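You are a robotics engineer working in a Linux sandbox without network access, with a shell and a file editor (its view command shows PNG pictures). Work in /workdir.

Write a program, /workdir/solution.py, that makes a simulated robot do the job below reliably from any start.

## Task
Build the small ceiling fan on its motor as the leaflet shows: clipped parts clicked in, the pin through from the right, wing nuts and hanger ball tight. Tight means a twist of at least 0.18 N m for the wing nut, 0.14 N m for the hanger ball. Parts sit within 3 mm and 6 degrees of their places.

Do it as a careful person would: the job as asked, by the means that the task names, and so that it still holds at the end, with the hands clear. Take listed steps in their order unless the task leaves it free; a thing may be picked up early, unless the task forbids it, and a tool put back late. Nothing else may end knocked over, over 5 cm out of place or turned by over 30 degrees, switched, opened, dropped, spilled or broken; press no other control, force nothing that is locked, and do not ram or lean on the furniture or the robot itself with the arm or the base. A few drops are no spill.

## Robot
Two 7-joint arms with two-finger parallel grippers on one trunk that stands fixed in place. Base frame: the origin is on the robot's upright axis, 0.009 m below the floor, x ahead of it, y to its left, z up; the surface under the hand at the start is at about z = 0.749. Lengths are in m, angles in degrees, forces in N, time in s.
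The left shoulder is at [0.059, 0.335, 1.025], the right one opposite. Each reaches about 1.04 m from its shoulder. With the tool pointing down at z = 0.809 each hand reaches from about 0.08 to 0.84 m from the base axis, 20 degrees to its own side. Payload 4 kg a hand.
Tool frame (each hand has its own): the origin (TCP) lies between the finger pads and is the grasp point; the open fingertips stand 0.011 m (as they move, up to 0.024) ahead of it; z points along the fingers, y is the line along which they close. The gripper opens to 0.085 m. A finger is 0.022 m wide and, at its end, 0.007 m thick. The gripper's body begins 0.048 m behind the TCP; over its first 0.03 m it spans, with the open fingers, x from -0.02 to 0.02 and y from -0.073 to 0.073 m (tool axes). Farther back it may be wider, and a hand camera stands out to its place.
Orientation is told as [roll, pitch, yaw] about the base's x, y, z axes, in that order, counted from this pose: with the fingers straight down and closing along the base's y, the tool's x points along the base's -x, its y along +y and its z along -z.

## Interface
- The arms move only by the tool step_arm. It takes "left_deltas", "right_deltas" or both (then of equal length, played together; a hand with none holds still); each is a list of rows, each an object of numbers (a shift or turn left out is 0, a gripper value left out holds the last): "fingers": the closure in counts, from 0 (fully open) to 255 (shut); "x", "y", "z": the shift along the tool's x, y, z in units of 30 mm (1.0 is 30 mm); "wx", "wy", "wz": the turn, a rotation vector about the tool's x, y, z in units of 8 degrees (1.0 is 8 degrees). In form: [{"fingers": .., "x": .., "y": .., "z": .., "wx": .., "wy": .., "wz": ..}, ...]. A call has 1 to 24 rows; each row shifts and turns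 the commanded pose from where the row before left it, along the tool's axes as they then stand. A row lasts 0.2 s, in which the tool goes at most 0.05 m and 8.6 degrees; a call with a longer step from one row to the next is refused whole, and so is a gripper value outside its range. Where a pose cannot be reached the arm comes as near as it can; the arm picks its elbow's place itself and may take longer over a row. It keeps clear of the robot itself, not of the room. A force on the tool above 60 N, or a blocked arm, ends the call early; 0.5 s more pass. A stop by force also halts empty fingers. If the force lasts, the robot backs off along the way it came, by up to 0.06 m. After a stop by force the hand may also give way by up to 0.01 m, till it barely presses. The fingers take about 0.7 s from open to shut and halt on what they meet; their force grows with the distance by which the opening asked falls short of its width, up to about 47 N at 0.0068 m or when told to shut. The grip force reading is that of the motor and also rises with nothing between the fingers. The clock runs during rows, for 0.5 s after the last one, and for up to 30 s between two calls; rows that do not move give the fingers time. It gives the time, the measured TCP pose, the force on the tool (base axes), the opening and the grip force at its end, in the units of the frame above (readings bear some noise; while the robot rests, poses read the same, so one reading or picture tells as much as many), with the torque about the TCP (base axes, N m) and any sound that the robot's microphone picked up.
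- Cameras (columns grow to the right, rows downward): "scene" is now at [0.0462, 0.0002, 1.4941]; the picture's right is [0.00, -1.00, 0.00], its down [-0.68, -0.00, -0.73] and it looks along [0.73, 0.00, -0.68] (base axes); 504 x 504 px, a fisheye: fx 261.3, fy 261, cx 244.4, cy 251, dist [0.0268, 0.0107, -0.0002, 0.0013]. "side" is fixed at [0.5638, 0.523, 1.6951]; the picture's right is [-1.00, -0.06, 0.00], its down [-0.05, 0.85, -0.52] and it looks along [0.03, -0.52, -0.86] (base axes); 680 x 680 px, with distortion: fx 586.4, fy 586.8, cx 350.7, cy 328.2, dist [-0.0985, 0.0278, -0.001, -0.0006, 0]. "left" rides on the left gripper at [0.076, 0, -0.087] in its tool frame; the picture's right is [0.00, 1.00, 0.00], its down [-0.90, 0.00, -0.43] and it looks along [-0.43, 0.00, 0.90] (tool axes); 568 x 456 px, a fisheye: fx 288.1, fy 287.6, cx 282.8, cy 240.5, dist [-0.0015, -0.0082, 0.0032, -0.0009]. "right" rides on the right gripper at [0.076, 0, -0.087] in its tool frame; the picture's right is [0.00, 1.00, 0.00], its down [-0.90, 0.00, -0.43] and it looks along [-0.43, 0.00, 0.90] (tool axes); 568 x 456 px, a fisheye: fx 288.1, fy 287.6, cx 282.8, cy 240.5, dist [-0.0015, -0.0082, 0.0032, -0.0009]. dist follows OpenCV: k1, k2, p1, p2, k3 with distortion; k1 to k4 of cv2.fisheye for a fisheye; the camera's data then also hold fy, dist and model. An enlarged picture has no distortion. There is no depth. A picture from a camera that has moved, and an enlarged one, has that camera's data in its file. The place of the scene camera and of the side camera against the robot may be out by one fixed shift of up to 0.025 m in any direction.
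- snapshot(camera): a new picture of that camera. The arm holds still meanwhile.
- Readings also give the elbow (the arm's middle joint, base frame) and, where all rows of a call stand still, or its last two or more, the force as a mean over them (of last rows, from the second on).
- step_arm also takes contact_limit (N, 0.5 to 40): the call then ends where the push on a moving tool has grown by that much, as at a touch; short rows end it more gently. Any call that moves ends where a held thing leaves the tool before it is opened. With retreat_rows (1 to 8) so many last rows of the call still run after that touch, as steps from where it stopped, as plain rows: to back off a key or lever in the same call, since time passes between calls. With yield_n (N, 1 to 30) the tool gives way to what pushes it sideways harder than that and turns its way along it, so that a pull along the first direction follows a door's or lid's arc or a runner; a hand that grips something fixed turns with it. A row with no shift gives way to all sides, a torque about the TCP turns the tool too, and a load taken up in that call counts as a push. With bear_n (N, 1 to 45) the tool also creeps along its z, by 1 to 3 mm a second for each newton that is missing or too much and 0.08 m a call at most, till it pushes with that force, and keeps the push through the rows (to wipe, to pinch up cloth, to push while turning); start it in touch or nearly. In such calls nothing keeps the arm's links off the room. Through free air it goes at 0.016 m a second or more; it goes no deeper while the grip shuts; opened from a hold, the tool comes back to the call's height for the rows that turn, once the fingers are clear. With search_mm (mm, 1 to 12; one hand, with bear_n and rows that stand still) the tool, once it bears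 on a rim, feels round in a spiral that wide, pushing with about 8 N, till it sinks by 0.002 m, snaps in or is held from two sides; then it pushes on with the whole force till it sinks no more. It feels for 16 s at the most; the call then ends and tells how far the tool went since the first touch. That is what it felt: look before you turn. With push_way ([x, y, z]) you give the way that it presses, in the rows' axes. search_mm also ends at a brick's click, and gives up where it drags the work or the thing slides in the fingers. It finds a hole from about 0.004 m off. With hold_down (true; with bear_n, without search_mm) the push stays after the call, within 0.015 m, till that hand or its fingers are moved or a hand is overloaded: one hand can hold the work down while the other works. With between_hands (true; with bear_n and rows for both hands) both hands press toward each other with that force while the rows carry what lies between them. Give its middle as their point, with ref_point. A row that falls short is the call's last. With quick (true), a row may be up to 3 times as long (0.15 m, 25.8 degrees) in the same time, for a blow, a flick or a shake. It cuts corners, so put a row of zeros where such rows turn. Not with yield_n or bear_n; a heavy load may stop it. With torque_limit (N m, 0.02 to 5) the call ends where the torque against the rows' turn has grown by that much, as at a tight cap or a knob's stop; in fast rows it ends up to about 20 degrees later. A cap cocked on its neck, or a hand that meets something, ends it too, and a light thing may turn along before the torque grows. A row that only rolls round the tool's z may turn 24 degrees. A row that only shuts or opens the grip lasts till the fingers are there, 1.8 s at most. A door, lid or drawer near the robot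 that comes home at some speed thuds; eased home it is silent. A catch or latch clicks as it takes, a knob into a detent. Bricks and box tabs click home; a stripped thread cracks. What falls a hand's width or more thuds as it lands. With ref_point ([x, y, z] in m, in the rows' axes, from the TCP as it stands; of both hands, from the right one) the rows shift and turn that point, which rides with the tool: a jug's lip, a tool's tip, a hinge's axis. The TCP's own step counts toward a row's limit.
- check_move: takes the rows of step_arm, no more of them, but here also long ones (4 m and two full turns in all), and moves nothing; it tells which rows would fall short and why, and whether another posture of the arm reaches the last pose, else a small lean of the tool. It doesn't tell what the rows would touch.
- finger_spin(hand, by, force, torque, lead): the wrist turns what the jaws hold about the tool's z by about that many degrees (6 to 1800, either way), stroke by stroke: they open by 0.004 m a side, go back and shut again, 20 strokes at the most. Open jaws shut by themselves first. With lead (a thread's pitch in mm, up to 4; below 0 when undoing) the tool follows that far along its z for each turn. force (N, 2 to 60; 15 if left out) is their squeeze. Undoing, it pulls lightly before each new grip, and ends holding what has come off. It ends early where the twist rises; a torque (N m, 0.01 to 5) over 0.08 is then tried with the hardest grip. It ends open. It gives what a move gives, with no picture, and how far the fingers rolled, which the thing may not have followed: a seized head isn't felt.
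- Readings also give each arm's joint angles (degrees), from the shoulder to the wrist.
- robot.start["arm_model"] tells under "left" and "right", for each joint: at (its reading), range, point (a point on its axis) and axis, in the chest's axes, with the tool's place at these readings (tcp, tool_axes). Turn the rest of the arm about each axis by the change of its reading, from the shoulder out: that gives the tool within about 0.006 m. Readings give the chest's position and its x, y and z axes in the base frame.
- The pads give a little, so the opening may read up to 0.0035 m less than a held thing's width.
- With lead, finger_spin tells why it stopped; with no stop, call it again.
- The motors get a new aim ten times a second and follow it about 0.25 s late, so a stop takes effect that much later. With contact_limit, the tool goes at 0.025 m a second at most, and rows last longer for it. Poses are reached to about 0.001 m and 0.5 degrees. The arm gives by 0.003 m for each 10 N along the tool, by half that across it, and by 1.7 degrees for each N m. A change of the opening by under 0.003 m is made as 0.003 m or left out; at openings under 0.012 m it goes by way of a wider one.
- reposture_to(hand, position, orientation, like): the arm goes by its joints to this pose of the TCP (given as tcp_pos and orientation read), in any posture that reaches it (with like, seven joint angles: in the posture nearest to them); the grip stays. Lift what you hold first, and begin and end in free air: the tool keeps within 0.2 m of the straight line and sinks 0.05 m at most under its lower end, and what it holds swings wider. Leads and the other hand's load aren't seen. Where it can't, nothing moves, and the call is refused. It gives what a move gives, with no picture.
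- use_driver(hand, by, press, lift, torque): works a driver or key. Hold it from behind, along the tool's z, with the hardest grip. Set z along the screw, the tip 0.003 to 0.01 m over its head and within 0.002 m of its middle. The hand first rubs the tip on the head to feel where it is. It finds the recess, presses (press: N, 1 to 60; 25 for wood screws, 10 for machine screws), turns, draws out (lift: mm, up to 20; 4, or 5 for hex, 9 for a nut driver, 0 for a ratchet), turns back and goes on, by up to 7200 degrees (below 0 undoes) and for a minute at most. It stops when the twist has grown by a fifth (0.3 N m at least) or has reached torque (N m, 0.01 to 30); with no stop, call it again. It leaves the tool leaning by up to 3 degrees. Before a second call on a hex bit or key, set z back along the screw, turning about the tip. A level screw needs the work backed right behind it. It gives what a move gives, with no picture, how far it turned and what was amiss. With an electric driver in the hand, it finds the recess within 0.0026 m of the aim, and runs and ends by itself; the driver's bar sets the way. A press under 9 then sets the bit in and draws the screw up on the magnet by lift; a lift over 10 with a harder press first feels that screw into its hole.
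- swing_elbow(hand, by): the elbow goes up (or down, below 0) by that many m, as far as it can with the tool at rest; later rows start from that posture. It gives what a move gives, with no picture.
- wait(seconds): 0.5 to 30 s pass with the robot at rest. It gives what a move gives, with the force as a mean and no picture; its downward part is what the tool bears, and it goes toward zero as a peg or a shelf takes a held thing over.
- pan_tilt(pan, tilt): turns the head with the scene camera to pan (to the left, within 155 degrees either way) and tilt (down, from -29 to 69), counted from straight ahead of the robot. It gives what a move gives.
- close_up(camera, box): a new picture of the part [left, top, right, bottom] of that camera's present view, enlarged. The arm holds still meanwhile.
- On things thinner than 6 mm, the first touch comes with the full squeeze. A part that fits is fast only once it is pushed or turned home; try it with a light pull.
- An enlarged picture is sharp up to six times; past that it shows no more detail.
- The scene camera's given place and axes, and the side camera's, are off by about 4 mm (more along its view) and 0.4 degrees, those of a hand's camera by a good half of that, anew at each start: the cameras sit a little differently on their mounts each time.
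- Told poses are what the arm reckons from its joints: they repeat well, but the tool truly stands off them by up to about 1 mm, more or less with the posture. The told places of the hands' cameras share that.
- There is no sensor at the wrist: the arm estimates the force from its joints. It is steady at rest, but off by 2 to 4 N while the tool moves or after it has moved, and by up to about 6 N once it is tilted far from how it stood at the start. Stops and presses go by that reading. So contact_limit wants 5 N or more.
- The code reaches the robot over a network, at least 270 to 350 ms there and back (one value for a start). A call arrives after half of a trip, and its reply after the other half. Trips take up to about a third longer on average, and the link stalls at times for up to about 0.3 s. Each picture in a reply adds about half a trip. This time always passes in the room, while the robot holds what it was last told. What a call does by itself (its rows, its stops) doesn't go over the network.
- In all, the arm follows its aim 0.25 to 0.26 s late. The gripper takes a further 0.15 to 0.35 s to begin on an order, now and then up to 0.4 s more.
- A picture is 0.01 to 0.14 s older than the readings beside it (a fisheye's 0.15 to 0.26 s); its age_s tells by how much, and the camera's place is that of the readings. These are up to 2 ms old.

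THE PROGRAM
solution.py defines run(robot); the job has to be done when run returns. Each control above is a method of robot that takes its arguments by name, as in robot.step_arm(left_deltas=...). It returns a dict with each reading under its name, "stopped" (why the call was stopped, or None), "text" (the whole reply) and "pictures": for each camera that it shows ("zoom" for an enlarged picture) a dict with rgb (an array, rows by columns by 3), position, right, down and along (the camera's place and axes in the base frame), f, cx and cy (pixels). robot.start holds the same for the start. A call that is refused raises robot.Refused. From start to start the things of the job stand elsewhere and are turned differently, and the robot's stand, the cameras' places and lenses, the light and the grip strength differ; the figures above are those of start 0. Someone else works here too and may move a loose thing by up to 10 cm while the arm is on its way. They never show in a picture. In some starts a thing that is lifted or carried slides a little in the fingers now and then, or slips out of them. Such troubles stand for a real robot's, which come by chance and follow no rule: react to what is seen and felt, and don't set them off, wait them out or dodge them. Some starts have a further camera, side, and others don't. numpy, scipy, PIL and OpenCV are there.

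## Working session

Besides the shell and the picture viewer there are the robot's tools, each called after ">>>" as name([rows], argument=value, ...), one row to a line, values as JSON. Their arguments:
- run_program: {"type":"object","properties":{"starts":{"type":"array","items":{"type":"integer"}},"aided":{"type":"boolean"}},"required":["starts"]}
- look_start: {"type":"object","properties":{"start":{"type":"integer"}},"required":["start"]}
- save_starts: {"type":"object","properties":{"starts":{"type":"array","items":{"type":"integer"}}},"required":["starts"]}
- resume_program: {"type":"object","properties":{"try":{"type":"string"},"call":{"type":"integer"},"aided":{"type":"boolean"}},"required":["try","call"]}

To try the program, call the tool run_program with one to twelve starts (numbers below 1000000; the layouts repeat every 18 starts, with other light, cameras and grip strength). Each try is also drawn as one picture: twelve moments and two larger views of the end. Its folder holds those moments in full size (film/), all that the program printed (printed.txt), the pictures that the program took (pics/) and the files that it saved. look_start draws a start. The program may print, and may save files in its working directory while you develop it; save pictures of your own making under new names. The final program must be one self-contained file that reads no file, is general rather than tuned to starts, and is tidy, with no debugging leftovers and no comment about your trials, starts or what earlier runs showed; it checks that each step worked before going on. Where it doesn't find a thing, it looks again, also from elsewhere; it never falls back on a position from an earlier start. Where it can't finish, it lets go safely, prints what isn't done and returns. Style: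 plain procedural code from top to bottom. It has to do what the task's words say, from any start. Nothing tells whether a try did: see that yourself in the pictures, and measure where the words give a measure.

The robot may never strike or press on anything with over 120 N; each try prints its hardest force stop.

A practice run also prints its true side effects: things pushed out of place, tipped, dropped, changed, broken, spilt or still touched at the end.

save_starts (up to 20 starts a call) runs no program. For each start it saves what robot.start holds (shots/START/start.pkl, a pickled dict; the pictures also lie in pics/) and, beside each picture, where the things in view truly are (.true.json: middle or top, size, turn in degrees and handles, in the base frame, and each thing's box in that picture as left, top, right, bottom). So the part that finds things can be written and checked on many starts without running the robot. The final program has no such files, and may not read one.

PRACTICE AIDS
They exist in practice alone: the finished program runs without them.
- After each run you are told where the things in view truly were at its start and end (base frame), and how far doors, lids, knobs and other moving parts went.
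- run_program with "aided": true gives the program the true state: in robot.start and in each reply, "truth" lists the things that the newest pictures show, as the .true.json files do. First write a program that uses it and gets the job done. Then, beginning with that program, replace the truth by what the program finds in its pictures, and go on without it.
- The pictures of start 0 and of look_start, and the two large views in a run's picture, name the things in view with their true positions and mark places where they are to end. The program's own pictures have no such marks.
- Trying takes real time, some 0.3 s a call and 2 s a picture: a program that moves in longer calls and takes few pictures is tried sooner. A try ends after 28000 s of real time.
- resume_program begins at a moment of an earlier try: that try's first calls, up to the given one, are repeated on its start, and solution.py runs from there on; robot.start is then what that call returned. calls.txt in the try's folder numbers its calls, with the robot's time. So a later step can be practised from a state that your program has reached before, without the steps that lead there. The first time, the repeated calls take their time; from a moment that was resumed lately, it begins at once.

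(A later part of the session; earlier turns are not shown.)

```bash
cd /workdir; cat dev/p8_act.py
```

```text
# ---------------------------------------------------------------- taking things and putting them down

def feel_toward(hand, goal, limit=8):
    """Goes straight to the goal unless the tool meets something; gives what is left of the way."""
    way = unit((goal - tool(hand))[:3, 3])
    reply = follow(hand, line(tool(hand), goal, 10), contact_limit=limit)
    note("feel", reply["stopped"], (tool(hand) - goal)[:3, 3], read(hand, "contact_force"), extra(reply))
    return (goal - tool(hand))[:3, 3] @ way


def back_off(hand, way, distance):
    follow(hand, line(tool(hand), within_reach(hand, shift(*way * distance) @ tool(hand)), 15))


def pinch_point(pose, width):
    return moved(pose, Z * (fingertip(width) - 5))


def frame_for(thing):
    return 25 + min(PARTS[thing["name"]]["radius"], 45)


def zoom_on_load(move):
    return zoom(move["hand"], pinch_point(tool(move["hand"]), move["width"]), frame_for(move["thing"]))


def pick(move):
    """Takes the thing, after a last look from close by, and lifts it."""
    thing, hand, width, (way, jaw) = move["thing"], move["hand"], move["width"], move["take"]
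    name, planned = thing["name"], thing["pose"]
    grasp = over_bench(settled(name, planned) @ move["pose"], width)
    thing["sure"] = False
    STATE["tried"].append(grasp)
    park(other(hand))
    travel(hand, shift(*way * 70) @ grasp, [shift(*way * 30) @ grasp], jaw)
    view = zoom(hand, pinch_point(grasp, width), frame_for(thing))
    support = refit(thing, [view], (2, 2, 0.4, 1, 1, 3), 3)
    note("pick", name, hand, "lean", between(grasp[:3, 2], -Z), "support", support, "shift", (thing["pose"] - planned)[:3, 3])
    keep("pick", view, [thing])
    if support < 0.22 or gap(thing["pose"], planned)[0] > 3 + STATE["failures"]:
        raise Failed(f"the {name} has moved")
    move["grasp"] = grasp = over_bench(settled(name, thing["pose"]) @ move["pose"], width)
    thing["pose"] = afloat(name, settled(name, thing["pose"]))
    reach(hand, shift(*way * 18) @ grasp, 0.6)
    if feel_toward(hand, grasp) < (2.3 if move["seats"] else 4):
        if gap(tool(hand), grasp)[0] > 0.8:
            sweep(hand, [grasp])
        fingers(hand, 0)
    note("shut", (tool(hand) - grasp)[:3, 3], read(hand, "contact_force"), opening(hand), width, read(hand, "finger_force"))
    if not max(width - (4.5 if move["seats"] else 30), 1.5) < opening(hand) < width + 3:
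        fingers(hand, jaw)
        back_off(hand, way, 70)
        raise Failed(f"the fingers did not get hold of the {name}")
    off_middle = moved(inverse(tool(hand)), pinch_point(grasp, width))[1]
    move["pose"], STATE["load"] = inverse(thing["pose"]) @ tool(hand) @ shift(0, off_middle), move
    back_off(hand, way, 70 if way[2] < 0.99 else 45 if name == "downrod" else 25)
    move["support"] = 0.35
    held = tool(hand) @ inverse(move["pose"])
    rolls = span(18, 9) if name == "wing nut" and abs(held[2, 2]) < 0.3 else ()  # it may still be rolled as it lay
    measure_load(move, zoom_on_load(move), 3, [held @ turn(Z * roll) for roll in rolls])


def measure_load(move, view, looseness=1, slides=()):
    """Finds how the thing sits in the fingers; tells whether it shows there as clearly as it did before.

    Slides are other poses into which it may have got.
    """
    thing, hand = move["thing"], tool(move["hand"])
    model, slack = PARTS[thing["name"]]["model"], np.array([0.4, 0.3, 0.4, 1, 2, 1]) * looseness
    if opening(move["hand"]) < 1.5:
        raise Failed(f"the {thing['name']} has slipped out")
    before = hand @ inverse(move["pose"])
    pose, support = fit(model, before, [view], slack, 3, hand)
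    clear = support > 0.8 * move["support"] and gap(pose, before)[0] < 1.2 * looseness
    note("load", thing["name"], "" if clear else "UNCLEAR", move["support"], support, (pose - before)[:3, 3], turn_of(inverse(hand) @ pose @ move["pose"]), "w", opening(move["hand"]), len(slides))
    for slide in slides:
        slid, merit = fit(model, slide, [view], slack, 3, hand)
        pose, support = max((pose, support), (slid, merit - 0.02 - 0.002 * gap(slide, before)[1]), key=second)
        clear = support > 0.72 * move["support"]
    note("WIDE" if len(slides) > 9 else "rolled", clear, support, (pose - before)[:3, 3], turn_of(inverse(hand) @ pose @ move["pose"])) if slides else None
    thing["pose"] = pose if clear else before
    keep("load", view, [thing])
    if clear:
        move.update(pose=inverse(pose) @ hand, support=support)
    return clear


def examine(move):
    """Measures the held thing afresh, in front of the nearest patch of bare bench."""
    hand, floor, start = move["hand"], STATE["bench"][2, 3], tool(move["hand"])
    points = obstacles(all_but(move["thing"]))
    heights, options = height_map(points, 5), []
    for pose in (shift(x, y, 30) @ start for x in span(240, 20) for y in span(240, 20)):
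        outline = cloud_of(move["thing"]["name"], pose @ inverse(move["pose"]))[::25]
        behind = np.array([cast({"pose": pose @ MOUNT}, outline, floor + rise) for rise in (1, 25, 50)])
        off_bench = abs(moved(inverse(STATE["bench"]), behind)[..., 0] - 80) > 300
        cluttered = (heights(behind) > behind[..., 2]) | off_bench
        if moved(inverse(STATE["bench"]), outline)[:, 0].mean() > -170:
            options.append((pose, 8 * cluttered.any(0).mean() + strain(hand, pose) + gap(pose, start)[0] / 100))
    travel(hand, next((pose for pose, _ in sorted(options, key=second) if room(points, pose, 85, 21) > 20), start))
    pose, view = tool(hand), zoom_on_load(move)
    former_up, pinch = (pose @ inverse(move["grasp"]))[:3, 2], pinch_point(pose, move["width"])
    slides = [shift(*slide) @ about(pinch, pose[:3, 1] * angle) @ pose @ inverse(move["pose"])
              for slide in (-Z, -3 * Z, -5 * Z, 4 * former_up, -4 * former_up) for angle in span(42, 6)]
    if not (measure_load(move, view, 1.5) or measure_load(move, view, 1.5, slides)):
        raise Failed(f"the {move['thing']['name']} has shifted in the fingers")


def let_go(move, way, jaw):
    """Opens the fingers, draws back and sees whether the thing stays as it was left."""
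    hand, thing = move["hand"], move["thing"]
    left = thing["pose"] = tool(hand) @ inverse(move["pose"])
    STATE["load"] = None
    fingers(hand, jaw)
    back_off(hand, way, 30 if abs(way[2] - 0.5) > 0.49 else 70)
    view = zoom(hand, left[:3, 3], frame_for(thing))
    support = refit(thing, [view], (1.5, 1.5, 1, 2, 2, 3), 3)
    note("let go", thing["name"], support, gap(thing["pose"], left), nearest_seat(thing)[1])
    keep("left", view, [thing])
    thing["sure"] = support > 0.42 and gap(thing["pose"], left)[0] < 2.5


def set_down(move, place, way, jaw):
    """Lowers the held thing to a resting place, coming from the given direction, and lets go."""
    hand, width = move["hand"], move["width"]
    pose = over_bench(place @ move["pose"], width)
    travel(hand, shift(*way * 70) @ pose, [shift(*way * (32 if move["thing"]["name"] == "downrod" else 14)) @ pose])
    measure_load(move, zoom_on_load(move))
    feel_toward(hand, within_reach(hand, over_bench(place @ move["pose"], width)))
    let_go(move, way, jaw)


def put_back(move):
    """Returns what the hand holds to where it was taken from; if it is gone, it has to be looked for."""
    STATE["load"] = None
    fingers(move["hand"], 0)
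    if opening(move["hand"]) < 1.5:
        STATE.update(things=all_but(move["thing"]), surveyed=False)
    else:
        STATE["load"] = move
        set_down(move, move["grasp"] @ inverse(move["pose"]), *move["take"])
        move["thing"]["sure"] = False


def lay_down(hand):
    """Lowers what the hand holds till it rests on whatever is below, and lets go."""
    STATE["load"] = None
    feel_toward(hand, shift(0, 0, STATE["bench"][2, 3] - tool(hand)[2, 3]) @ tool(hand))
    fingers(hand, opening(hand) + 14)
    back_off(hand, Z, 70)


def drag(thing):
    """Draws a thing that cannot be taken across the bench. Fingertips that land on it press on it lightly."""
    thing["sure"] = False
    hand, (_, above, near, start, *onward), pose = plan_drag(thing)
    park(other(hand))
    travel(hand, above, width=0)
    reach(hand, near, 1)
    feel_toward(hand, shift(0, 0, 2) @ start, 6)
    left = feel_toward(hand, shift(0, 0, -3) @ start, 6)
    press = shift(0, 0, (tool(hand) - start)[2, 3] - 3 * (left > 1))
    reply = follow(hand, path_through(hand, press @ [start, *onward], 5), contact_limit=25)
    show(hand, reply, f"DRAG {left:.1f} {(onward[-1] - start)[:3, 3]} {gap(onward[-1], start)[1]:.0f}")
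    thing.update(pose=pose, handled=True)
    back_off(hand, unit(0.2 * Z - tool(hand)[:3, 2]), 50)
    raise Failed(f"the {thing['name']} had to be drawn out first")


# ---------------------------------------------------------------- fitting the parts

TIGHT = 0.45  # N m, with room for the error of the torque reading
PECKS = [(0, 0), (1.5, 0), (-1.5, 0), (0, 1.5), (0, -1.5), (3, 0), (-3, 0)]


def line_up(move):
    """Holds the part before its seat and judges both in one picture; gives the seat, and whether the part was clear."""
    name, hand = move["thing"]["name"], move["hand"]
    way, lead = way_out(name), SEATS[name][2]
    seat = min(free_seats(name), key=lambda seat: sum(gap(seat @ move["pose"], move["goal"])))
    travel(hand, shift(*way * (lead + 30)) @ seat @ move["pose"], [shift(*way * (lead + 9)) @ seat @ move["pose"]])
    view = zoom(hand, seat[:3, 3] + way * lead, 70)
    clear = measure_load(move, view)
    motor, _ = fit(MOTOR, STATE["motor"], [view], [1, 1, 0.5, 0.1, 0.1, 0.2], 2.5,
                   blockers=[solid_of(thing) for thing in STATE["things"]])
    note("motor", _, (motor - STATE["motor"])[:3, 3])
    return motor @ inverse(STATE["motor"]) @ seat, clear


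def ease_in(hand, goal, way):
    """Pushes on gently to the goal's depth, letting the part lead sideways, while that gains; gives what is left."""
    left, before = feel_toward(hand, goal, 6), np.inf
    while 1 < left < before - 0.4:
        left, before = feel_toward(hand, shift(*-way * left) @ tool(hand)), left
    return left


def mount(move):
    """Puts the held part on its seat. Where it catches, it is tried a little to each side, then measured anew."""
    name, hand, STATE["heard"] = move["thing"]["name"], move["hand"], ""
    way, (lead, short) = way_out(name), SEATS[name][2:]
    for again in (False, True, True):
        if again:
            examine(move)
        seat, clear = line_up(move)
        if not clear and not again:
            continue
        goal, left = shift(*way * short) @ seat @ move["pose"], lead - short - 2
        across = unit(np.cross(goal[:3, 1], way))
        for peck in np.array(PECKS) @ [across, np.cross(way, across)]:
            reach(hand, shift(*way * (left + 4) + peck + move["sway"]) @ goal)
            left = ease_in(hand, shift(*peck) @ goal, way)
            if left < 3:
                return let_go(move, *move["put"])
            note("CAUGHT", name, peck, left)
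            back_off(hand, way, 7)
        back_off(hand, way, lead - left + 6)
    raise Failed(f"the {name} does not go on")


def lean_on(hand, way, force, rest):
    """Builds up a push against the given direction, free of side load, till a snap or the force; then eases off."""
    sunk = np.zeros(3)
    for _ in range(14):
        felt = read(hand, "contact_force") - rest
        if "snap" in STATE["heard"] or felt @ way > force - 2:
            break
        nudge = (felt - way * min(force, felt @ way + 9)) / 1.8
        reply = follow(hand, [shift(*nudge) @ tool(hand)])
        show(hand, reply, "press")
        if reply["stopped"]:
            return
        sunk += nudge
    follow(hand, line(tool(hand), shift(*-sunk) @ tool(hand), 10))


def push_home(thing, face, leans, force):
    """Presses on a face of the part with the shut fingertips."""
    (seat, distance), way = nearest_seat(thing), way_out(thing["name"])
    poses = touches(seat @ face, leans)
    hand, (pose,) = easiest(poses[:, None], between(poses[:, :3, 2], -Z) ** 0.5 / 2, 0, all_but(thing))
    before = shift(*way * (distance + 7)) @ pose
    park(other(hand))
    travel(hand, shift(0, 0, 30) @ before, width=0)
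    reach(hand, before, 0.5)
    rest = read(hand, "contact_force")
    feel_toward(hand, pose, 6)
    lean_on(hand, way, force, rest)
    sweep(hand, [before, shift(0, 0, 25) @ before], 15)


def click_in(thing):
    """Presses a block that stands right way up in its clip till the click is heard."""
    if "snap" not in STATE["heard"]:
        find_top(thing)
        if thing["pose"][2, 2] < 0:
            raise Failed(f"the {thing['name']} is upside down")
        push_home(thing, shift(*2 * PARTS[thing["name"]]["middle"]), span(20, 4), 48)
    if "snap" not in STATE["heard"]:
        raise Failed(f"the {thing['name']} has not clicked")


def push_through(thing):
    """Pushes the pin in by its head, harder after each setback."""
    leans = [side * lean for side in (1, -1) for lean in range(45, 80, 5)]
    push_home(thing, shift(-14) @ turn(Y * -90), leans, min(12 + 8 * STATE["failures"], 36))


def resisted(reply):
    return "torque" in (reply["stopped"] or "")


def stays_put(hand):
    """Eases the fork and turns it on again slowly; tells whether the nut resists."""
    step(hand, [{"wz": -2.5}])
    reply = step(hand, [{"wz": 0.5}] * 18, torque_limit=TIGHT)
    show(hand, reply, "confirm")
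    return resisted(reply)


def screw_nut(thing):
    """Drives the wing nut down with the fingers as a loose fork, half a turn at a time, till it is tight."""
    (seat, distance), jaw, stroke = nearest_seat(thing), 12.5, 204
    forks = np.array([shift(*thing["pose"][:3, 3] + 10 * Z) @ turn(moved(turn(Z * bearing), Y * -lean)) @ spin @ DOWN
                      @ shift(0, 0, -fingertip(jaw))
                      for lean in range(0, 18, 2) for bearing in span(90, 15) for spin in ROUND])
    rolls = np.array([turn(Z * roll) for roll in range(0, stroke + 50, 25)])
    hand, (fork, *_) = easiest(shift(0, 0, 11) @ forks[:, None] @ rolls, between(forks[:, :3, 2], -Z) / 8, jaw,
                               all_but(thing))
    done = (heading(fork[:3, 0]) - heading(thing["pose"][:3, 1])) % 180
    park(other(hand))
    travel(hand, shift(0, 0, 20) @ fork @ turn(Z * done), width=jaw)
    for count in range(24):
        above = shift(0, 0, -min(0.4 * count, distance)) @ fork @ turn(Z * done)
        reach(hand, above, 0.9)
        if feel_toward(hand, shift(0, 0, -11) @ above) > 3:
            break
        rows = int((stroke - done) / 21) + 1
        reply = step(hand, [{"wz": (stroke - done) / rows / 8}] * rows, torque_limit=TIGHT)
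        show(hand, reply, f"stroke {count}")
        thing["pose"] = (shift(*seat[:3, 3] + Z * max(distance - 0.4 * (count + 1), 0))
                         @ turn(Z * (heading(tool(hand)[:3, 1]) + stroke - 180)))
        if resisted(reply):
            tight = stays_put(hand) and stays_put(hand)
            fingers(hand, 25)
            back_off(hand, Z, 25)
            if tight:
                return
            break
        step(hand, [{"wz": -2.55} | jaws(18), {}, {"z": -11 / 30}, {}, {"wz": -2.55} | jaws(jaw)] + [{"wz": -2.55}] * 8)
        done = 0
    raise Failed("the wing nut is not yet tight")


def holds_fast(hand, centre):
    """Grips the ball anew and turns it on slowly; tells whether it resists."""
    fingers(hand, opening(hand) + 10)
    fingers(hand, 0)
    reply = follow(hand, [about(centre, -Z * angle) @ tool(hand) for angle in range(3, 31, 3)], torque_limit=TIGHT)
    show(hand, reply, "confirm")
    return resisted(reply)


def screw_ball(thing):
    """Screws the ball down, a third of a turn with each new grip, till it is tight."""
    centre, width = thing["pose"][:3, 3], 40
    holds = np.array([shift(*centre) @ hold["pose"] for hold in BALL_GRIPS])
    turns = np.array([about(centre, -Z * angle) for angle in range(0, 161, 8)])
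    hand, course = easiest(turns @ holds[:, None], between(holds[:, :3, 2], -Z) / 15, width + 14, all_but(thing))
    stroke = list(course[:16])
    park(other(hand))
    travel(hand, shift(0, 0, 30) @ stroke[0], width=width + 14)
    feel_toward(hand, stroke[0])
    checkpoint("at ball")
    for _ in range(20):
        reach(hand, stroke[0], 0.6)
        fingers(hand, 0)
        show(hand, STATE["reading"], "gripped")
        reply = follow(hand, stroke[1:], torque_limit=TIGHT)
        show(hand, reply, f"stroke {_} {gap(tool(hand), stroke[0])[1]:.0f}")
        tight = resisted(reply) and holds_fast(hand, centre) and holds_fast(hand, centre)
        fingers(hand, width + 14)
        if tight:
            return back_off(hand, Z, 30)
        sweep(hand, stroke[int(gap(tool(hand), stroke[0])[1] / 8)::-1])
    raise Failed("the hanger ball is not yet tight")


FASTENINGS = {"terminal block": click_in, "capacitor": click_in, "wing nut": screw_nut, "pin": push_through,
              "hanger ball": screw_ball}


def rod_sway():
    """How far the top of the fitted downrod stands off the motor's axis."""
    rod = next(thing for thing in fitted_things() if thing["name"] == "downrod")
    views = look_twice(rod)
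    support = refit(rod, views, (0.5, 0.5, 0.3, 1, 1, 0.1), 3)
    note("sway", support, moved(rod["pose"], 120 * Z) - moved(STATE["motor"], 120 * Z), rod["pose"][:3, 2] * 120)
    keep("swaya", views[0], [rod]), keep("swayb", views[1], [rod])
    return (rod["pose"][:3, 2] - Z) * 120


def check_clamp(seat):
    """Makes sure that the clamp and the blade under a wing nut's seat are still there; else both count as loose."""
    below, shares = {thing["name"]: thing for thing in fitted_things() if gap(thing["pose"], seat)[0] < 30}, []
    for view in look_twice(below["clamp"]):
        clamp, blade = (silhouette(view, [solid_of(below[name])]) for name in ("clamp", "blade"))
        masks = colour_masks(view)
        shares.append([masks["blue"][clamp].mean(), masks["wood"][blade & ~clamp].mean()])
    note("check clamp", shares)
    if np.max(shares, 0).min() < 0.45:
        for thing in below.values():
            thing.update(fitted=False, sure=False)
        raise Failed("a clamp has come off its seat")


def carry(thing, direct=True):
    """Takes the thing to its seat, or to a place from which it can get there."""
    move = plan(thing, direct)
    if np.isinf(move["cost"]):
        return drag(thing)
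    move["goal"] = move["place"] @ move["pose"]
    move["sway"] = rod_sway() if move["final"] and thing["name"] in ON_ROD else 0
    if move["final"] and thing["name"] == "wing nut":
        check_clamp(move["place"])
    pick(move)
    checkpoint("picked " + thing["name"], move)
    thing["handled"] = True
    if move["final"]:
        mount(move)
    else:
        set_down(move, move["place"], *move["put"])


def advance(name):
    """Takes the next small step toward having one more part of this name fitted."""
    loose = [thing for thing in STATE["things"] if not thing["fitted"]]
    due = [thing for thing in loose if thing["name"] == name]
    if name == "blade" and STATE["failures"] < 6:
        in_the_way = [thing for thing in loose if covered(thing, free_seats(name))]
        due = [thing for thing in in_the_way if thing["name"] != name] or in_the_way or due
    if STATE["load"]:
        return put_back(STATE["load"])
    if not STATE["surveyed"]:
        return survey()
    if not due:
        STATE["surveyed"] = False
        raise Failed(f"no {name} is to be seen")
    thing = min(due, key=lambda thing: (not thing["handled"], gap(thing["pose"], STATE["motor"])[0]))
    if not thing["sure"]:
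        return inspect(thing)
    if thing["name"] != name:
        return carry(thing, direct=False)
    seat, distance = nearest_seat(thing)
    if thing["fast"] and distance > 2.5:
        thing.update(sure=False, fast=np.isinf(distance))
        raise Failed(f"the {name} is not home")
    if thing["fast"] or (name not in FASTENINGS and distance < 2):
        note("FITTED", name, (inverse(seat) @ thing["pose"])[:3, 3], between(seat[:3, 2], thing["pose"][:3, 2]), "failures", STATE["failures"])
        thing.update(pose=seat, fitted=True)
        STATE.update(failures=0, tried=[])
    elif name in FASTENINGS and distance < SEATS[name][2] - 1:
        thing["sure"] = False
        FASTENINGS[name](thing)
        thing.update(fast=True, pose=nearest_seat(thing)[0])
    else:
        carry(thing)


def prepare():
    """Finds the motor and learns which hands can work on it."""
    for hand in HANDS:
        park(hand)
    view, motors = find_motor(), {}
    for hand in HANDS[::-1]:
        try:
            motors[hand] = measure_motor(hand)
            note("motor", hand, motors[hand][:3, 3], STATE["correction"][hand][:3, 3], turn_of(STATE["correction"][hand]))
        except Failed as failure:
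            print(f"The {hand} arm is left out: {failure}.")
    if not motors:
        raise Failed("neither hand could measure the motor")
    set_motor(np.mean(list(motors.values()), 0))
    STATE.update(hands=list(motors), leaflet=match_leaflet(view))


def undone():
    return [name for name in SEATS for _ in range(missing(name, fitted_things()))]


def attempt(action, *arguments):
    """Does the action or counts a setback; every fourth setback calls for a new survey."""
    try:
        action(*arguments)
    except (Failed, STATE["robot"].Refused) as failure:
        note("FAILED", action.__name__, arguments[:1] if action is advance else "", failure)
        print(f"Setback: {failure}.")
        STATE["failures"] += 1
        STATE["surveyed"] &= STATE["failures"] % 4 > 0


def assemble():
    """Works till the fan is built or one part has had too many setbacks; ends with the hands empty and clear."""
    for _ in range(600):
        if not undone() or STATE["failures"] >= 14:
            break
        if STATE["hands"]:
            attempt(advance, undone()[0])
        else:
            attempt(prepare)
        checkpoint("step")
    if STATE["load"]:
        attempt(put_back, STATE["load"])
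    if STATE["load"]:
        attempt(lay_down, STATE["load"]["hand"])
    for hand in HANDS:
        attempt(park, hand)
    print(f"Not done: {', '.join(undone())}." if undone() else "The fan is built.")


def run(robot):
    STATE.clear()
    STATE.update(robot=robot, start=robot.start, reading=robot.start, things=[], load=None, hands=[], heard="",
                 failures=0, tried=[], surveyed=False, greens={}, correction={hand: np.eye(4) for hand in HANDS},
                 random=np.random.default_rng(0))
    assemble()
```

```bash
cd /workdir; cat dev/zs.py; cat dev/dv.py; cat dev/e10.py; cat dev/x_dev.py; ls runs/063_start186431/pics | wc -l; ls runs/063_start287189/pics | wc -l; ls runs/063_start186431/pics | tail -4
```

```text
import sys, glob, re, cv2, numpy as np
run, a, b, cols, size = sys.argv[1], int(sys.argv[2]), int(sys.argv[3]), int(sys.argv[4]), int(sys.argv[5])
fs = sorted(((int(re.search(r'/(\d+)_zoom', f).group(1)), f) for f in glob.glob(f'/workdir/runs/{run}/pics/*_zoom.png')))
fs = [(n, f) for n, f in fs if a <= n <= b]
ims = []
for n, f in fs:
    im = cv2.resize(cv2.imread(f), (size, size), interpolation=cv2.INTER_AREA)
    cv2.putText(im, str(n), (3, 14), 0, 0.5, (0, 255, 255), 1)
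    ims.append(im)
while len(ims) % cols: ims.append(np.zeros_like(ims[0]))
cv2.imwrite('/workdir/my/a.png', np.vstack([np.hstack(ims[i:i+cols]) for i in range(0, len(ims), cols)]))
print(len(fs))
import sys,glob,pickle,time
for f in sorted(glob.glob('/workdir/dev/p[0-9]*.py')): exec(compile(open(f).read(),f,'exec'))
np.set_printoptions(suppress=True,precision=2,linewidth=200)
def overlay(view,items,size=None,blockers=()):
    im=np.ascontiguousarray(view['rgb'][:,:,::-1].clip(0,255).astype('uint8'))
    for model,pose in items:
        s,o=seen_edges(model,pose,view,blockers)
        for p,k in zip(project(view,moved(pose,model['points'][s])),o): cv2.circle(im,tuple((p*16).round().astype(int).tolist()),12,(0,0,255) if k else (0,255,255),-1,cv2.LINE_AA,4)
    return cv2.resize(im,(size,size),interpolation=cv2.INTER_AREA) if size else im
def sheet(ims,cols,name='/workdir/my/a.png'):
    ims=list(ims)+[ims[0]*0]*(-len(ims)%cols); cv2.imwrite(name,np.vstack([np.hstack(ims[i:i+cols]) for i in range(0,len(ims),cols)]))
def desc(T): return '%s tilt %.1f yaw %.1f'%(T[:3,3],between(T[:3,2],Z),heading(T[:3,0]))
def fit_dims(make,dims,groups,spreads=(1.0,.6,.4,.25,.2,.15),vs=0.3,prior=2.0):
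    """groups: list of [pose, views, slack(, blockers)]; per-view shifts allowed (sigma vs)."""
    dims=np.array(dims,float); nd=len(dims); nv=sum(len(g[1]) for g in groups); n=nd+6*len(groups)+3*nv; x=np.zeros(n)
    K=np.diag(1/np.r_[np.full(nd,prior),np.concatenate([np.r_[g[2][:3],np.radians(g[2][3:])] for g in groups]),np.full(3*nv,vs)]**2)
    for sp in np.repeat(spreads,3):
        m=make(*dims); D=[]
        for i in range(nd):
            for e in (1e-3,-1e-3,2e-4,-2e-4):
                q=make(*(dims+e*np.eye(nd)[i]))['points']
                if q.shape==m['points'].shape and abs(q-m['points']).max()<.05: D.append((q-m['points'])/e); break
            else: D.append(m['points']*0)
        D=np.array(D); A=K.copy(); b=-K@x; k=0; sc=[]
        for gi,g in enumerate(groups):
            for v in g[1]:
                o=nd+6*len(groups)+3*k; k+=1; T=shift(*x[o:o+3])@g[0]; bl=g[3] if len(g)>3 else ()
                e=find_edges(m,T,v,2.5*sp,bl)
                if not e: continue
                s,_=seen_edges(m,T,v,bl); er,w,sl,P=edge_errors(e,T,sp); J=np.zeros((len(er),n)); sc.append(w.mean())
                J[:,:nd]=np.einsum('dni,ni->nd',D[:,s],sl@T[:3,:3]); J[:,nd+6*gi:nd+6*gi+6]=np.c_[sl,np.cross(P-T[:3,3],sl)]; J[:,o:o+3]=sl
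                W=J.T*w/(.3+2*sp)**2; A+=W@J; b+=W@er
        d=np.linalg.solve(A,b); x+=d; dims+=d[:nd]
        for gi,g in enumerate(groups):
            q=d[nd+6*gi:nd+6*gi+6]; g[0]=g[0].copy(); g[0][:3,:3]=turn(np.degrees(q[3:]))[:3,:3]@g[0][:3,:3]; g[0][:3,3]+=q[:3]
    print('dims',dims,'score %.2f'%np.mean(sc),'shift rms %.2f'%x[-3*nv:].std(),desc(groups[0][0]))
    return make(*dims),dims
def load(n):
    D=pickle.load(open(glob.glob('/workdir/runs/0[01][09]_start%d/data.pkl'%n)[0],'rb'))
    return D
def fl(v): return v|{'rgb':v['rgb'].astype(np.float32)}
def pic(v,size=None):
    im=np.ascontiguousarray(v['rgb'][:,:,::-1].clip(0,255).astype('uint8'))
    return cv2.resize(im,(size,size),interpolation=cv2.INTER_AREA) if size else im
SETS=[0,1,2,3,4,5,6,8,10,12,14,17]
def prep(v):
    v=fl(v); v['camera']=v.get('hand','scene')
    v['gripper']=[moved(v['tool'],np.concatenate([box(a,b,s*c,s*d,e,f) for a,b,c,d,e,f in gripper_boxes(v['opening'])[:5] for s in (1,-1)]))] if 'tool' in v else []
    return v
def setup(n):
    D=load(n); STATE['greens']={}; STATE['failures']=0; STATE['motor']=D['M']['right']; STATE['bench']=STATE['motor']@shift(0,0,-53)
    for h in HANDS: colour_masks(prep(D['cal'][h][0]))
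    return D
TN={'small blade':'blade','blade clamp':'clamp','short downrod':'downrod','clevis pin':'pin','yoke cover':'yoke cover','ceiling canopy':'canopy','wing nut':'wing nut'}
def check(things,truth):
    out=[]
    for t in things:
        c=[1000*np.array(q['centre'])-middle_of(t['name'],t['pose']) for q in truth if TN.get(q['name'])==t['name']]
        e=min(np.linalg.norm(x[:2]) for x in c) if c else -1
        out.append('%s %.2f/%.0f%s'%(t['name'].split()[-1],t['merit'],e,'!!!' if e>10 else ''))
    print(len(things),' '.join(out))
def why(t,place,ways=None):
    name=t['name']; H=PARTS[name]['grips']; P=place@H['pose']; pts=np.concatenate([obstacles(all_but(t)),cloud_of(name,place)]); R=[]; cnt=[0,0,0]
    for i,p in enumerate(P):
        l=lift_off_bench(p,H['width'][i]); lean=between(p[:3,2],-Z)
        if l>1.5 or lean>68: continue
        cnt[0]+=1; st=[float(strain(h,p)) for h in HANDS]
        if min(st)==np.inf: continue
        cnt[1]+=1; p=shift(0,0,l)@p; q=pts[np.linalg.norm(pts-p[:3,3],axis=1)<250]; a=best_access(q,p,H['span'][i],ways or [Z,-p[:3,2]])
        loc=moved(inverse(p),q); loc[:,1]=abs(loc[:,1]); B=gripper_boxes(H['span'][i]+7); hit=np.all((loc[:,None]>B[:,0::2]-.3)&(loc[:,None]<B[:,1::2]+.3),2)
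        R.append((round(a[0],1),round(lean),np.round(st,1).tolist(),np.flatnonzero(hit.any(0)).tolist(),moved(inverse(STATE['bench']),q[hit.any(1)][:1]).round().tolist()))
    print('  why',name,desc(inverse(STATE['bench'])@place),cnt,sum(r[0]<99 for r in R),[str(r).replace('np.float64','') for r in sorted(R)[:3]])
import json
def runview(run,k,C=np.eye(4),hand='right'):
    f=sorted(glob.glob('/workdir/runs/%s*/pics/*zoom.png'%run))[k] if isinstance(k,int) else glob.glob('/workdir/runs/%s*/pics/%s_zoom.png'%(run,k))[0]
    j=json.load(open(f[:-3]+'json')); j={a:np.array(b) if isinstance(b,list) else b for a,b in j.items()}
    return view_of(j|{'rgb':cv2.imread(f)[:,:,::-1]},C)|{'camera':hand}
def ck(run,call=None):
    fs=sorted(glob.glob('/workdir/runs/%s*/ck_%s_*.pkl'%(run,call or '*')),key=lambda f:int(f.split('_')[-2])); s,d=pickle.load(open(fs[-1],'rb')); STATE.update(s); return d
def note(*a): print(*a)
def keep(*a): pass
def topview(extra=(),size=520,half=330):
    im=np.full((size,size,3),230,np.uint8); B=inverse(STATE['bench']); items=[(moved(STATE['bench'],JIG['faces']),(150,150,150)),(moved(STATE['motor'],MOTOR['faces']),(180,90,40)),(moved(STATE['leaflet'],LEAFLET['faces']),(255,255,255))]
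    C={'wood':(60,110,170),'blue':(200,80,30),'black':(20,20,20),'orange':(0,120,255),'brass':(0,200,220),'steel':(0,0,255)}
    items+=[(solid_of(t),C[PARTS[t['name']]['colour']]) for t in STATE['things']]+[(e,(0,160,0)) for e in extra]
    F=[(f[:,2].max(),f,c) for s,c in items for f in moved(B,s)]
    for z,f,c in sorted(F,key=lambda x:x[0]): cv2.fillConvexPoly(im,np.round((size/2-f[:,1::-1]*size/2/half)*16).astype(np.int32),tuple(int(v*(0.7+0.3*min(z,80)/80)) for v in c),cv2.LINE_AA,4)
    return im
def views_at(run,*calls):
    """the zoom views taken at these calls; loads the last checkpoint before the first"""
    d='/workdir/runs/'+run; cs=[int(l.split()[0]) for l in open(d+'/calls.txt') if 'close_up' in l]; fs=sorted(glob.glob(d+'/pics/*zoom.png'),key=lambda f:int(f.split('/')[-1].split('_')[0]))
    k=max((f for f in glob.glob(d+'/ck_*.pkl') if int(f.split('_')[-2])<calls[0]),key=lambda f:int(f.split('_')[-2])); STATE.update(pickle.load(open(k,'rb'))[0]); V=[]
    cs=cs[len(cs)-len(fs):]
    for c in calls:
        f=fs[cs.index(c)]; j={a:np.array(b) if isinstance(b,list) else b for a,b in json.load(open(f[:-3]+'json')).items()}
        h=j.get('of') or j.get('camera'); h=h if h in HANDS else min(STATE['hands'],key=lambda h:np.linalg.norm(1000*j['position']-shoulder(h)))
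        V.append(view_of(j|{'rgb':cv2.imread(f)[:,:,::-1]},STATE['correction'][h])|{'camera':h})
    return V
def closeups(run,a,b): return [c for l in open('/workdir/runs/'+run+'/calls.txt') if 'close_up' in l and a<=(c:=int(l.split()[0]))<=b]

def run(robot):
    start = pickle.load(open(sorted(glob.glob('/workdir/shots/404814/start.pkl'))[0], 'rb'))
    STATE.update(robot=robot, start=start, reading=robot.start, things=[], load=None, hands=[], heard="",
                 failures=0, tried=[], surveyed=False, greens={}, correction={hand: np.eye(4) for hand in HANDS},
                 random=np.random.default_rng(0))
    try:
        prepare()
        for name in ["terminal block", "capacitor"] + ["blade"] * 4 + ["clamp"] * 4 + ["wing nut"]:
            seat = min(free_seats(name), key=lambda s: gap(s, shift(609, 100, 800))[0])
            STATE["things"].append(dict(name=name, pose=seat, merit=1, sure=True, handled=True, fast=name in FASTENINGS, fitted=True))
        for _ in range(45):
            if STATE["failures"] > 3 or "wing nut" not in undone(): break
            attempt(advance, undone()[0]); checkpoint("step")
    except BaseException:
        note(traceback.format_exc())


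import pickle, time, glob, traceback, os
np.set_printoptions(suppress=True, precision=2, linewidth=250)
TN={'small blade':'blade','blade clamp':'clamp','short downrod':'downrod','clevis pin':'pin','yoke cover':'yoke cover','ceiling canopy':'canopy','wing nut':'wing nut'}
DEV = {"calls": 0, "clock": 0}
def _fmt(a):
    if isinstance(a, (float, np.floating)): return "%.2f" % a
    if isinstance(a, (tuple, list)): return "(" + " ".join(_fmt(x) for x in a) + ")"
    if isinstance(a, dict): return "{" + " ".join(f"{k}:{_fmt(v)}" for k, v in a.items()) + "}"
    return str(a)
def note(*a):
    with open("log.txt", "a") as f: print("%d t%.0f" % (DEV["calls"], DEV["clock"]), *map(_fmt, a), file=f)
def extra(r): return {k: r[k] for k in r if k not in STATE['start'] and k not in ('truth', 'pictures', 'stopped') and 'joints allow' not in k and 'mean force' not in k and 'stops so far' not in k and 'stopped in' not in k}
_call = call
def call(name, **arguments):
    DEV["calls"] += 1
    r = _call(name, **arguments)
    DEV["clock"] = r.get("clock", DEV["clock"]); DEV["last"] = name
    if r.get("stopped") and "contact_limit" not in arguments: note("STOPPED", name, r["stopped"])
    if "truth" in r: DEV["truth"] = r["truth"]
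    for k in r:
        if "sound" in k or "heard" in k: note("SOUND", k, r[k])
    return r
def keep(tag, view, things=(), models=()):
    im = np.ascontiguousarray(view['rgb'][:, :, ::-1].clip(0, 255).astype('uint8'))
    items = [(PARTS[t["name"]]["model"], t["pose"]) for t in things] + list(models)
    for i, (model, pose) in enumerate(items):
        s, o = seen_edges(model, pose, view, [moved(p, m["faces"]) for j, (m, p) in enumerate(items) if j != i])
        for p, k in zip(project(view, moved(pose, model['points'][s])), o): cv2.circle(im, tuple((p * 16).round().astype(int).tolist()), 10, (0, 0, 255) if k else (0, 255, 255), -1, cv2.LINE_AA, 4)
    for t in things:
        c = [(np.linalg.norm(e := middle_of(t["name"], t["pose"]) - 1000 * np.array(q["centre"])), e, q.get("tilt"), q.get("yaw")) for q in DEV.get("truth", []) if TN.get(q["name"]) == t["name"]]
        if c and tag[-1] != "a":
            c = min(c, key=lambda x: x[0]); note("   err" + "!!!" * int(c[0] > 2.5), tag, t["name"], c[1], "tilt %.0f/%s" % (between(t["pose"][:3, 2], Z), c[2]))
    cv2.imwrite("k%04d_%s.jpg" % (DEV["calls"], tag), im)
def checkpoint(tag, move=None):
    if DEV["last"] == "close_up": call("wait", seconds=0.5)
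    if move: DEV["move"] = move
    note("== CHECKPOINT", tag)
    state = {k: v for k, v in STATE.items() if k != "robot"}
    state["start"] = state["start"] | {"pictures": {k: v | {"rgb": np.broadcast_to(0, v["rgb"].shape[:2] + (0,))} for k, v in state["start"]["pictures"].items()}}
    pickle.dump((state, DEV), open("ck_%d_%.1f.pkl" % (DEV["calls"], DEV["clock"]), "wb"))
def show(h, r, tag=''): note(tag, r['stopped'], tool(h)[:3, 3], read(h, 'contact_force'), read(h, 'torque'), 'w%.1f' % opening(h), extra(r))
def which():
    for f in glob.glob('/workdir/shots/*/start.pkl'):
        if np.allclose(pickle.load(open(f,'rb'))['right_tcp_pos'], STATE['start']['right_tcp_pos'], atol=3e-4): return int(f.split('/')[-2])
_run = run
def run(robot):
    t0 = time.time()
    try:
        if "arm_model" in robot.start and robot.start["clock"] < 1: _run(robot)
        else:
            best = None
            for f in sorted(glob.glob("/workdir/runs/*/ck_*.pkl")):
                dt = abs(float(f[:-4].split("_")[-1]) - robot.start["clock"])
                if dt < 3:
                    state, dev = pickle.load(open(f, "rb"))
                    e = dt + sum(1000 * np.abs(np.array(state["reading"][h + "_tcp_pos"]) - robot.start[h + "_tcp_pos"]).sum() for h in HANDS)
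                    if best is None or e <= best[0]: best = (e, f, state, dev)
            STATE.update(best[2], robot=robot, reading=robot.start); STATE.setdefault("tried", []); STATE["failures"] = 0; DEV.update(best[3]); note("resumed", best[0], best[1])
            globals().get("experiment", assemble)()
    except BaseException:
        note(traceback.format_exc())
    if "truth" in DEV and "motor" in STATE: pickle.dump((DEV["truth"], STATE["motor"]), open("end.pkl", "wb"))
    note("real time", time.time() - t0, "cpu", time.process_time())
1108
1510
994_zoom.json
994_zoom.png
998_zoom.json
998_zoom.png
```

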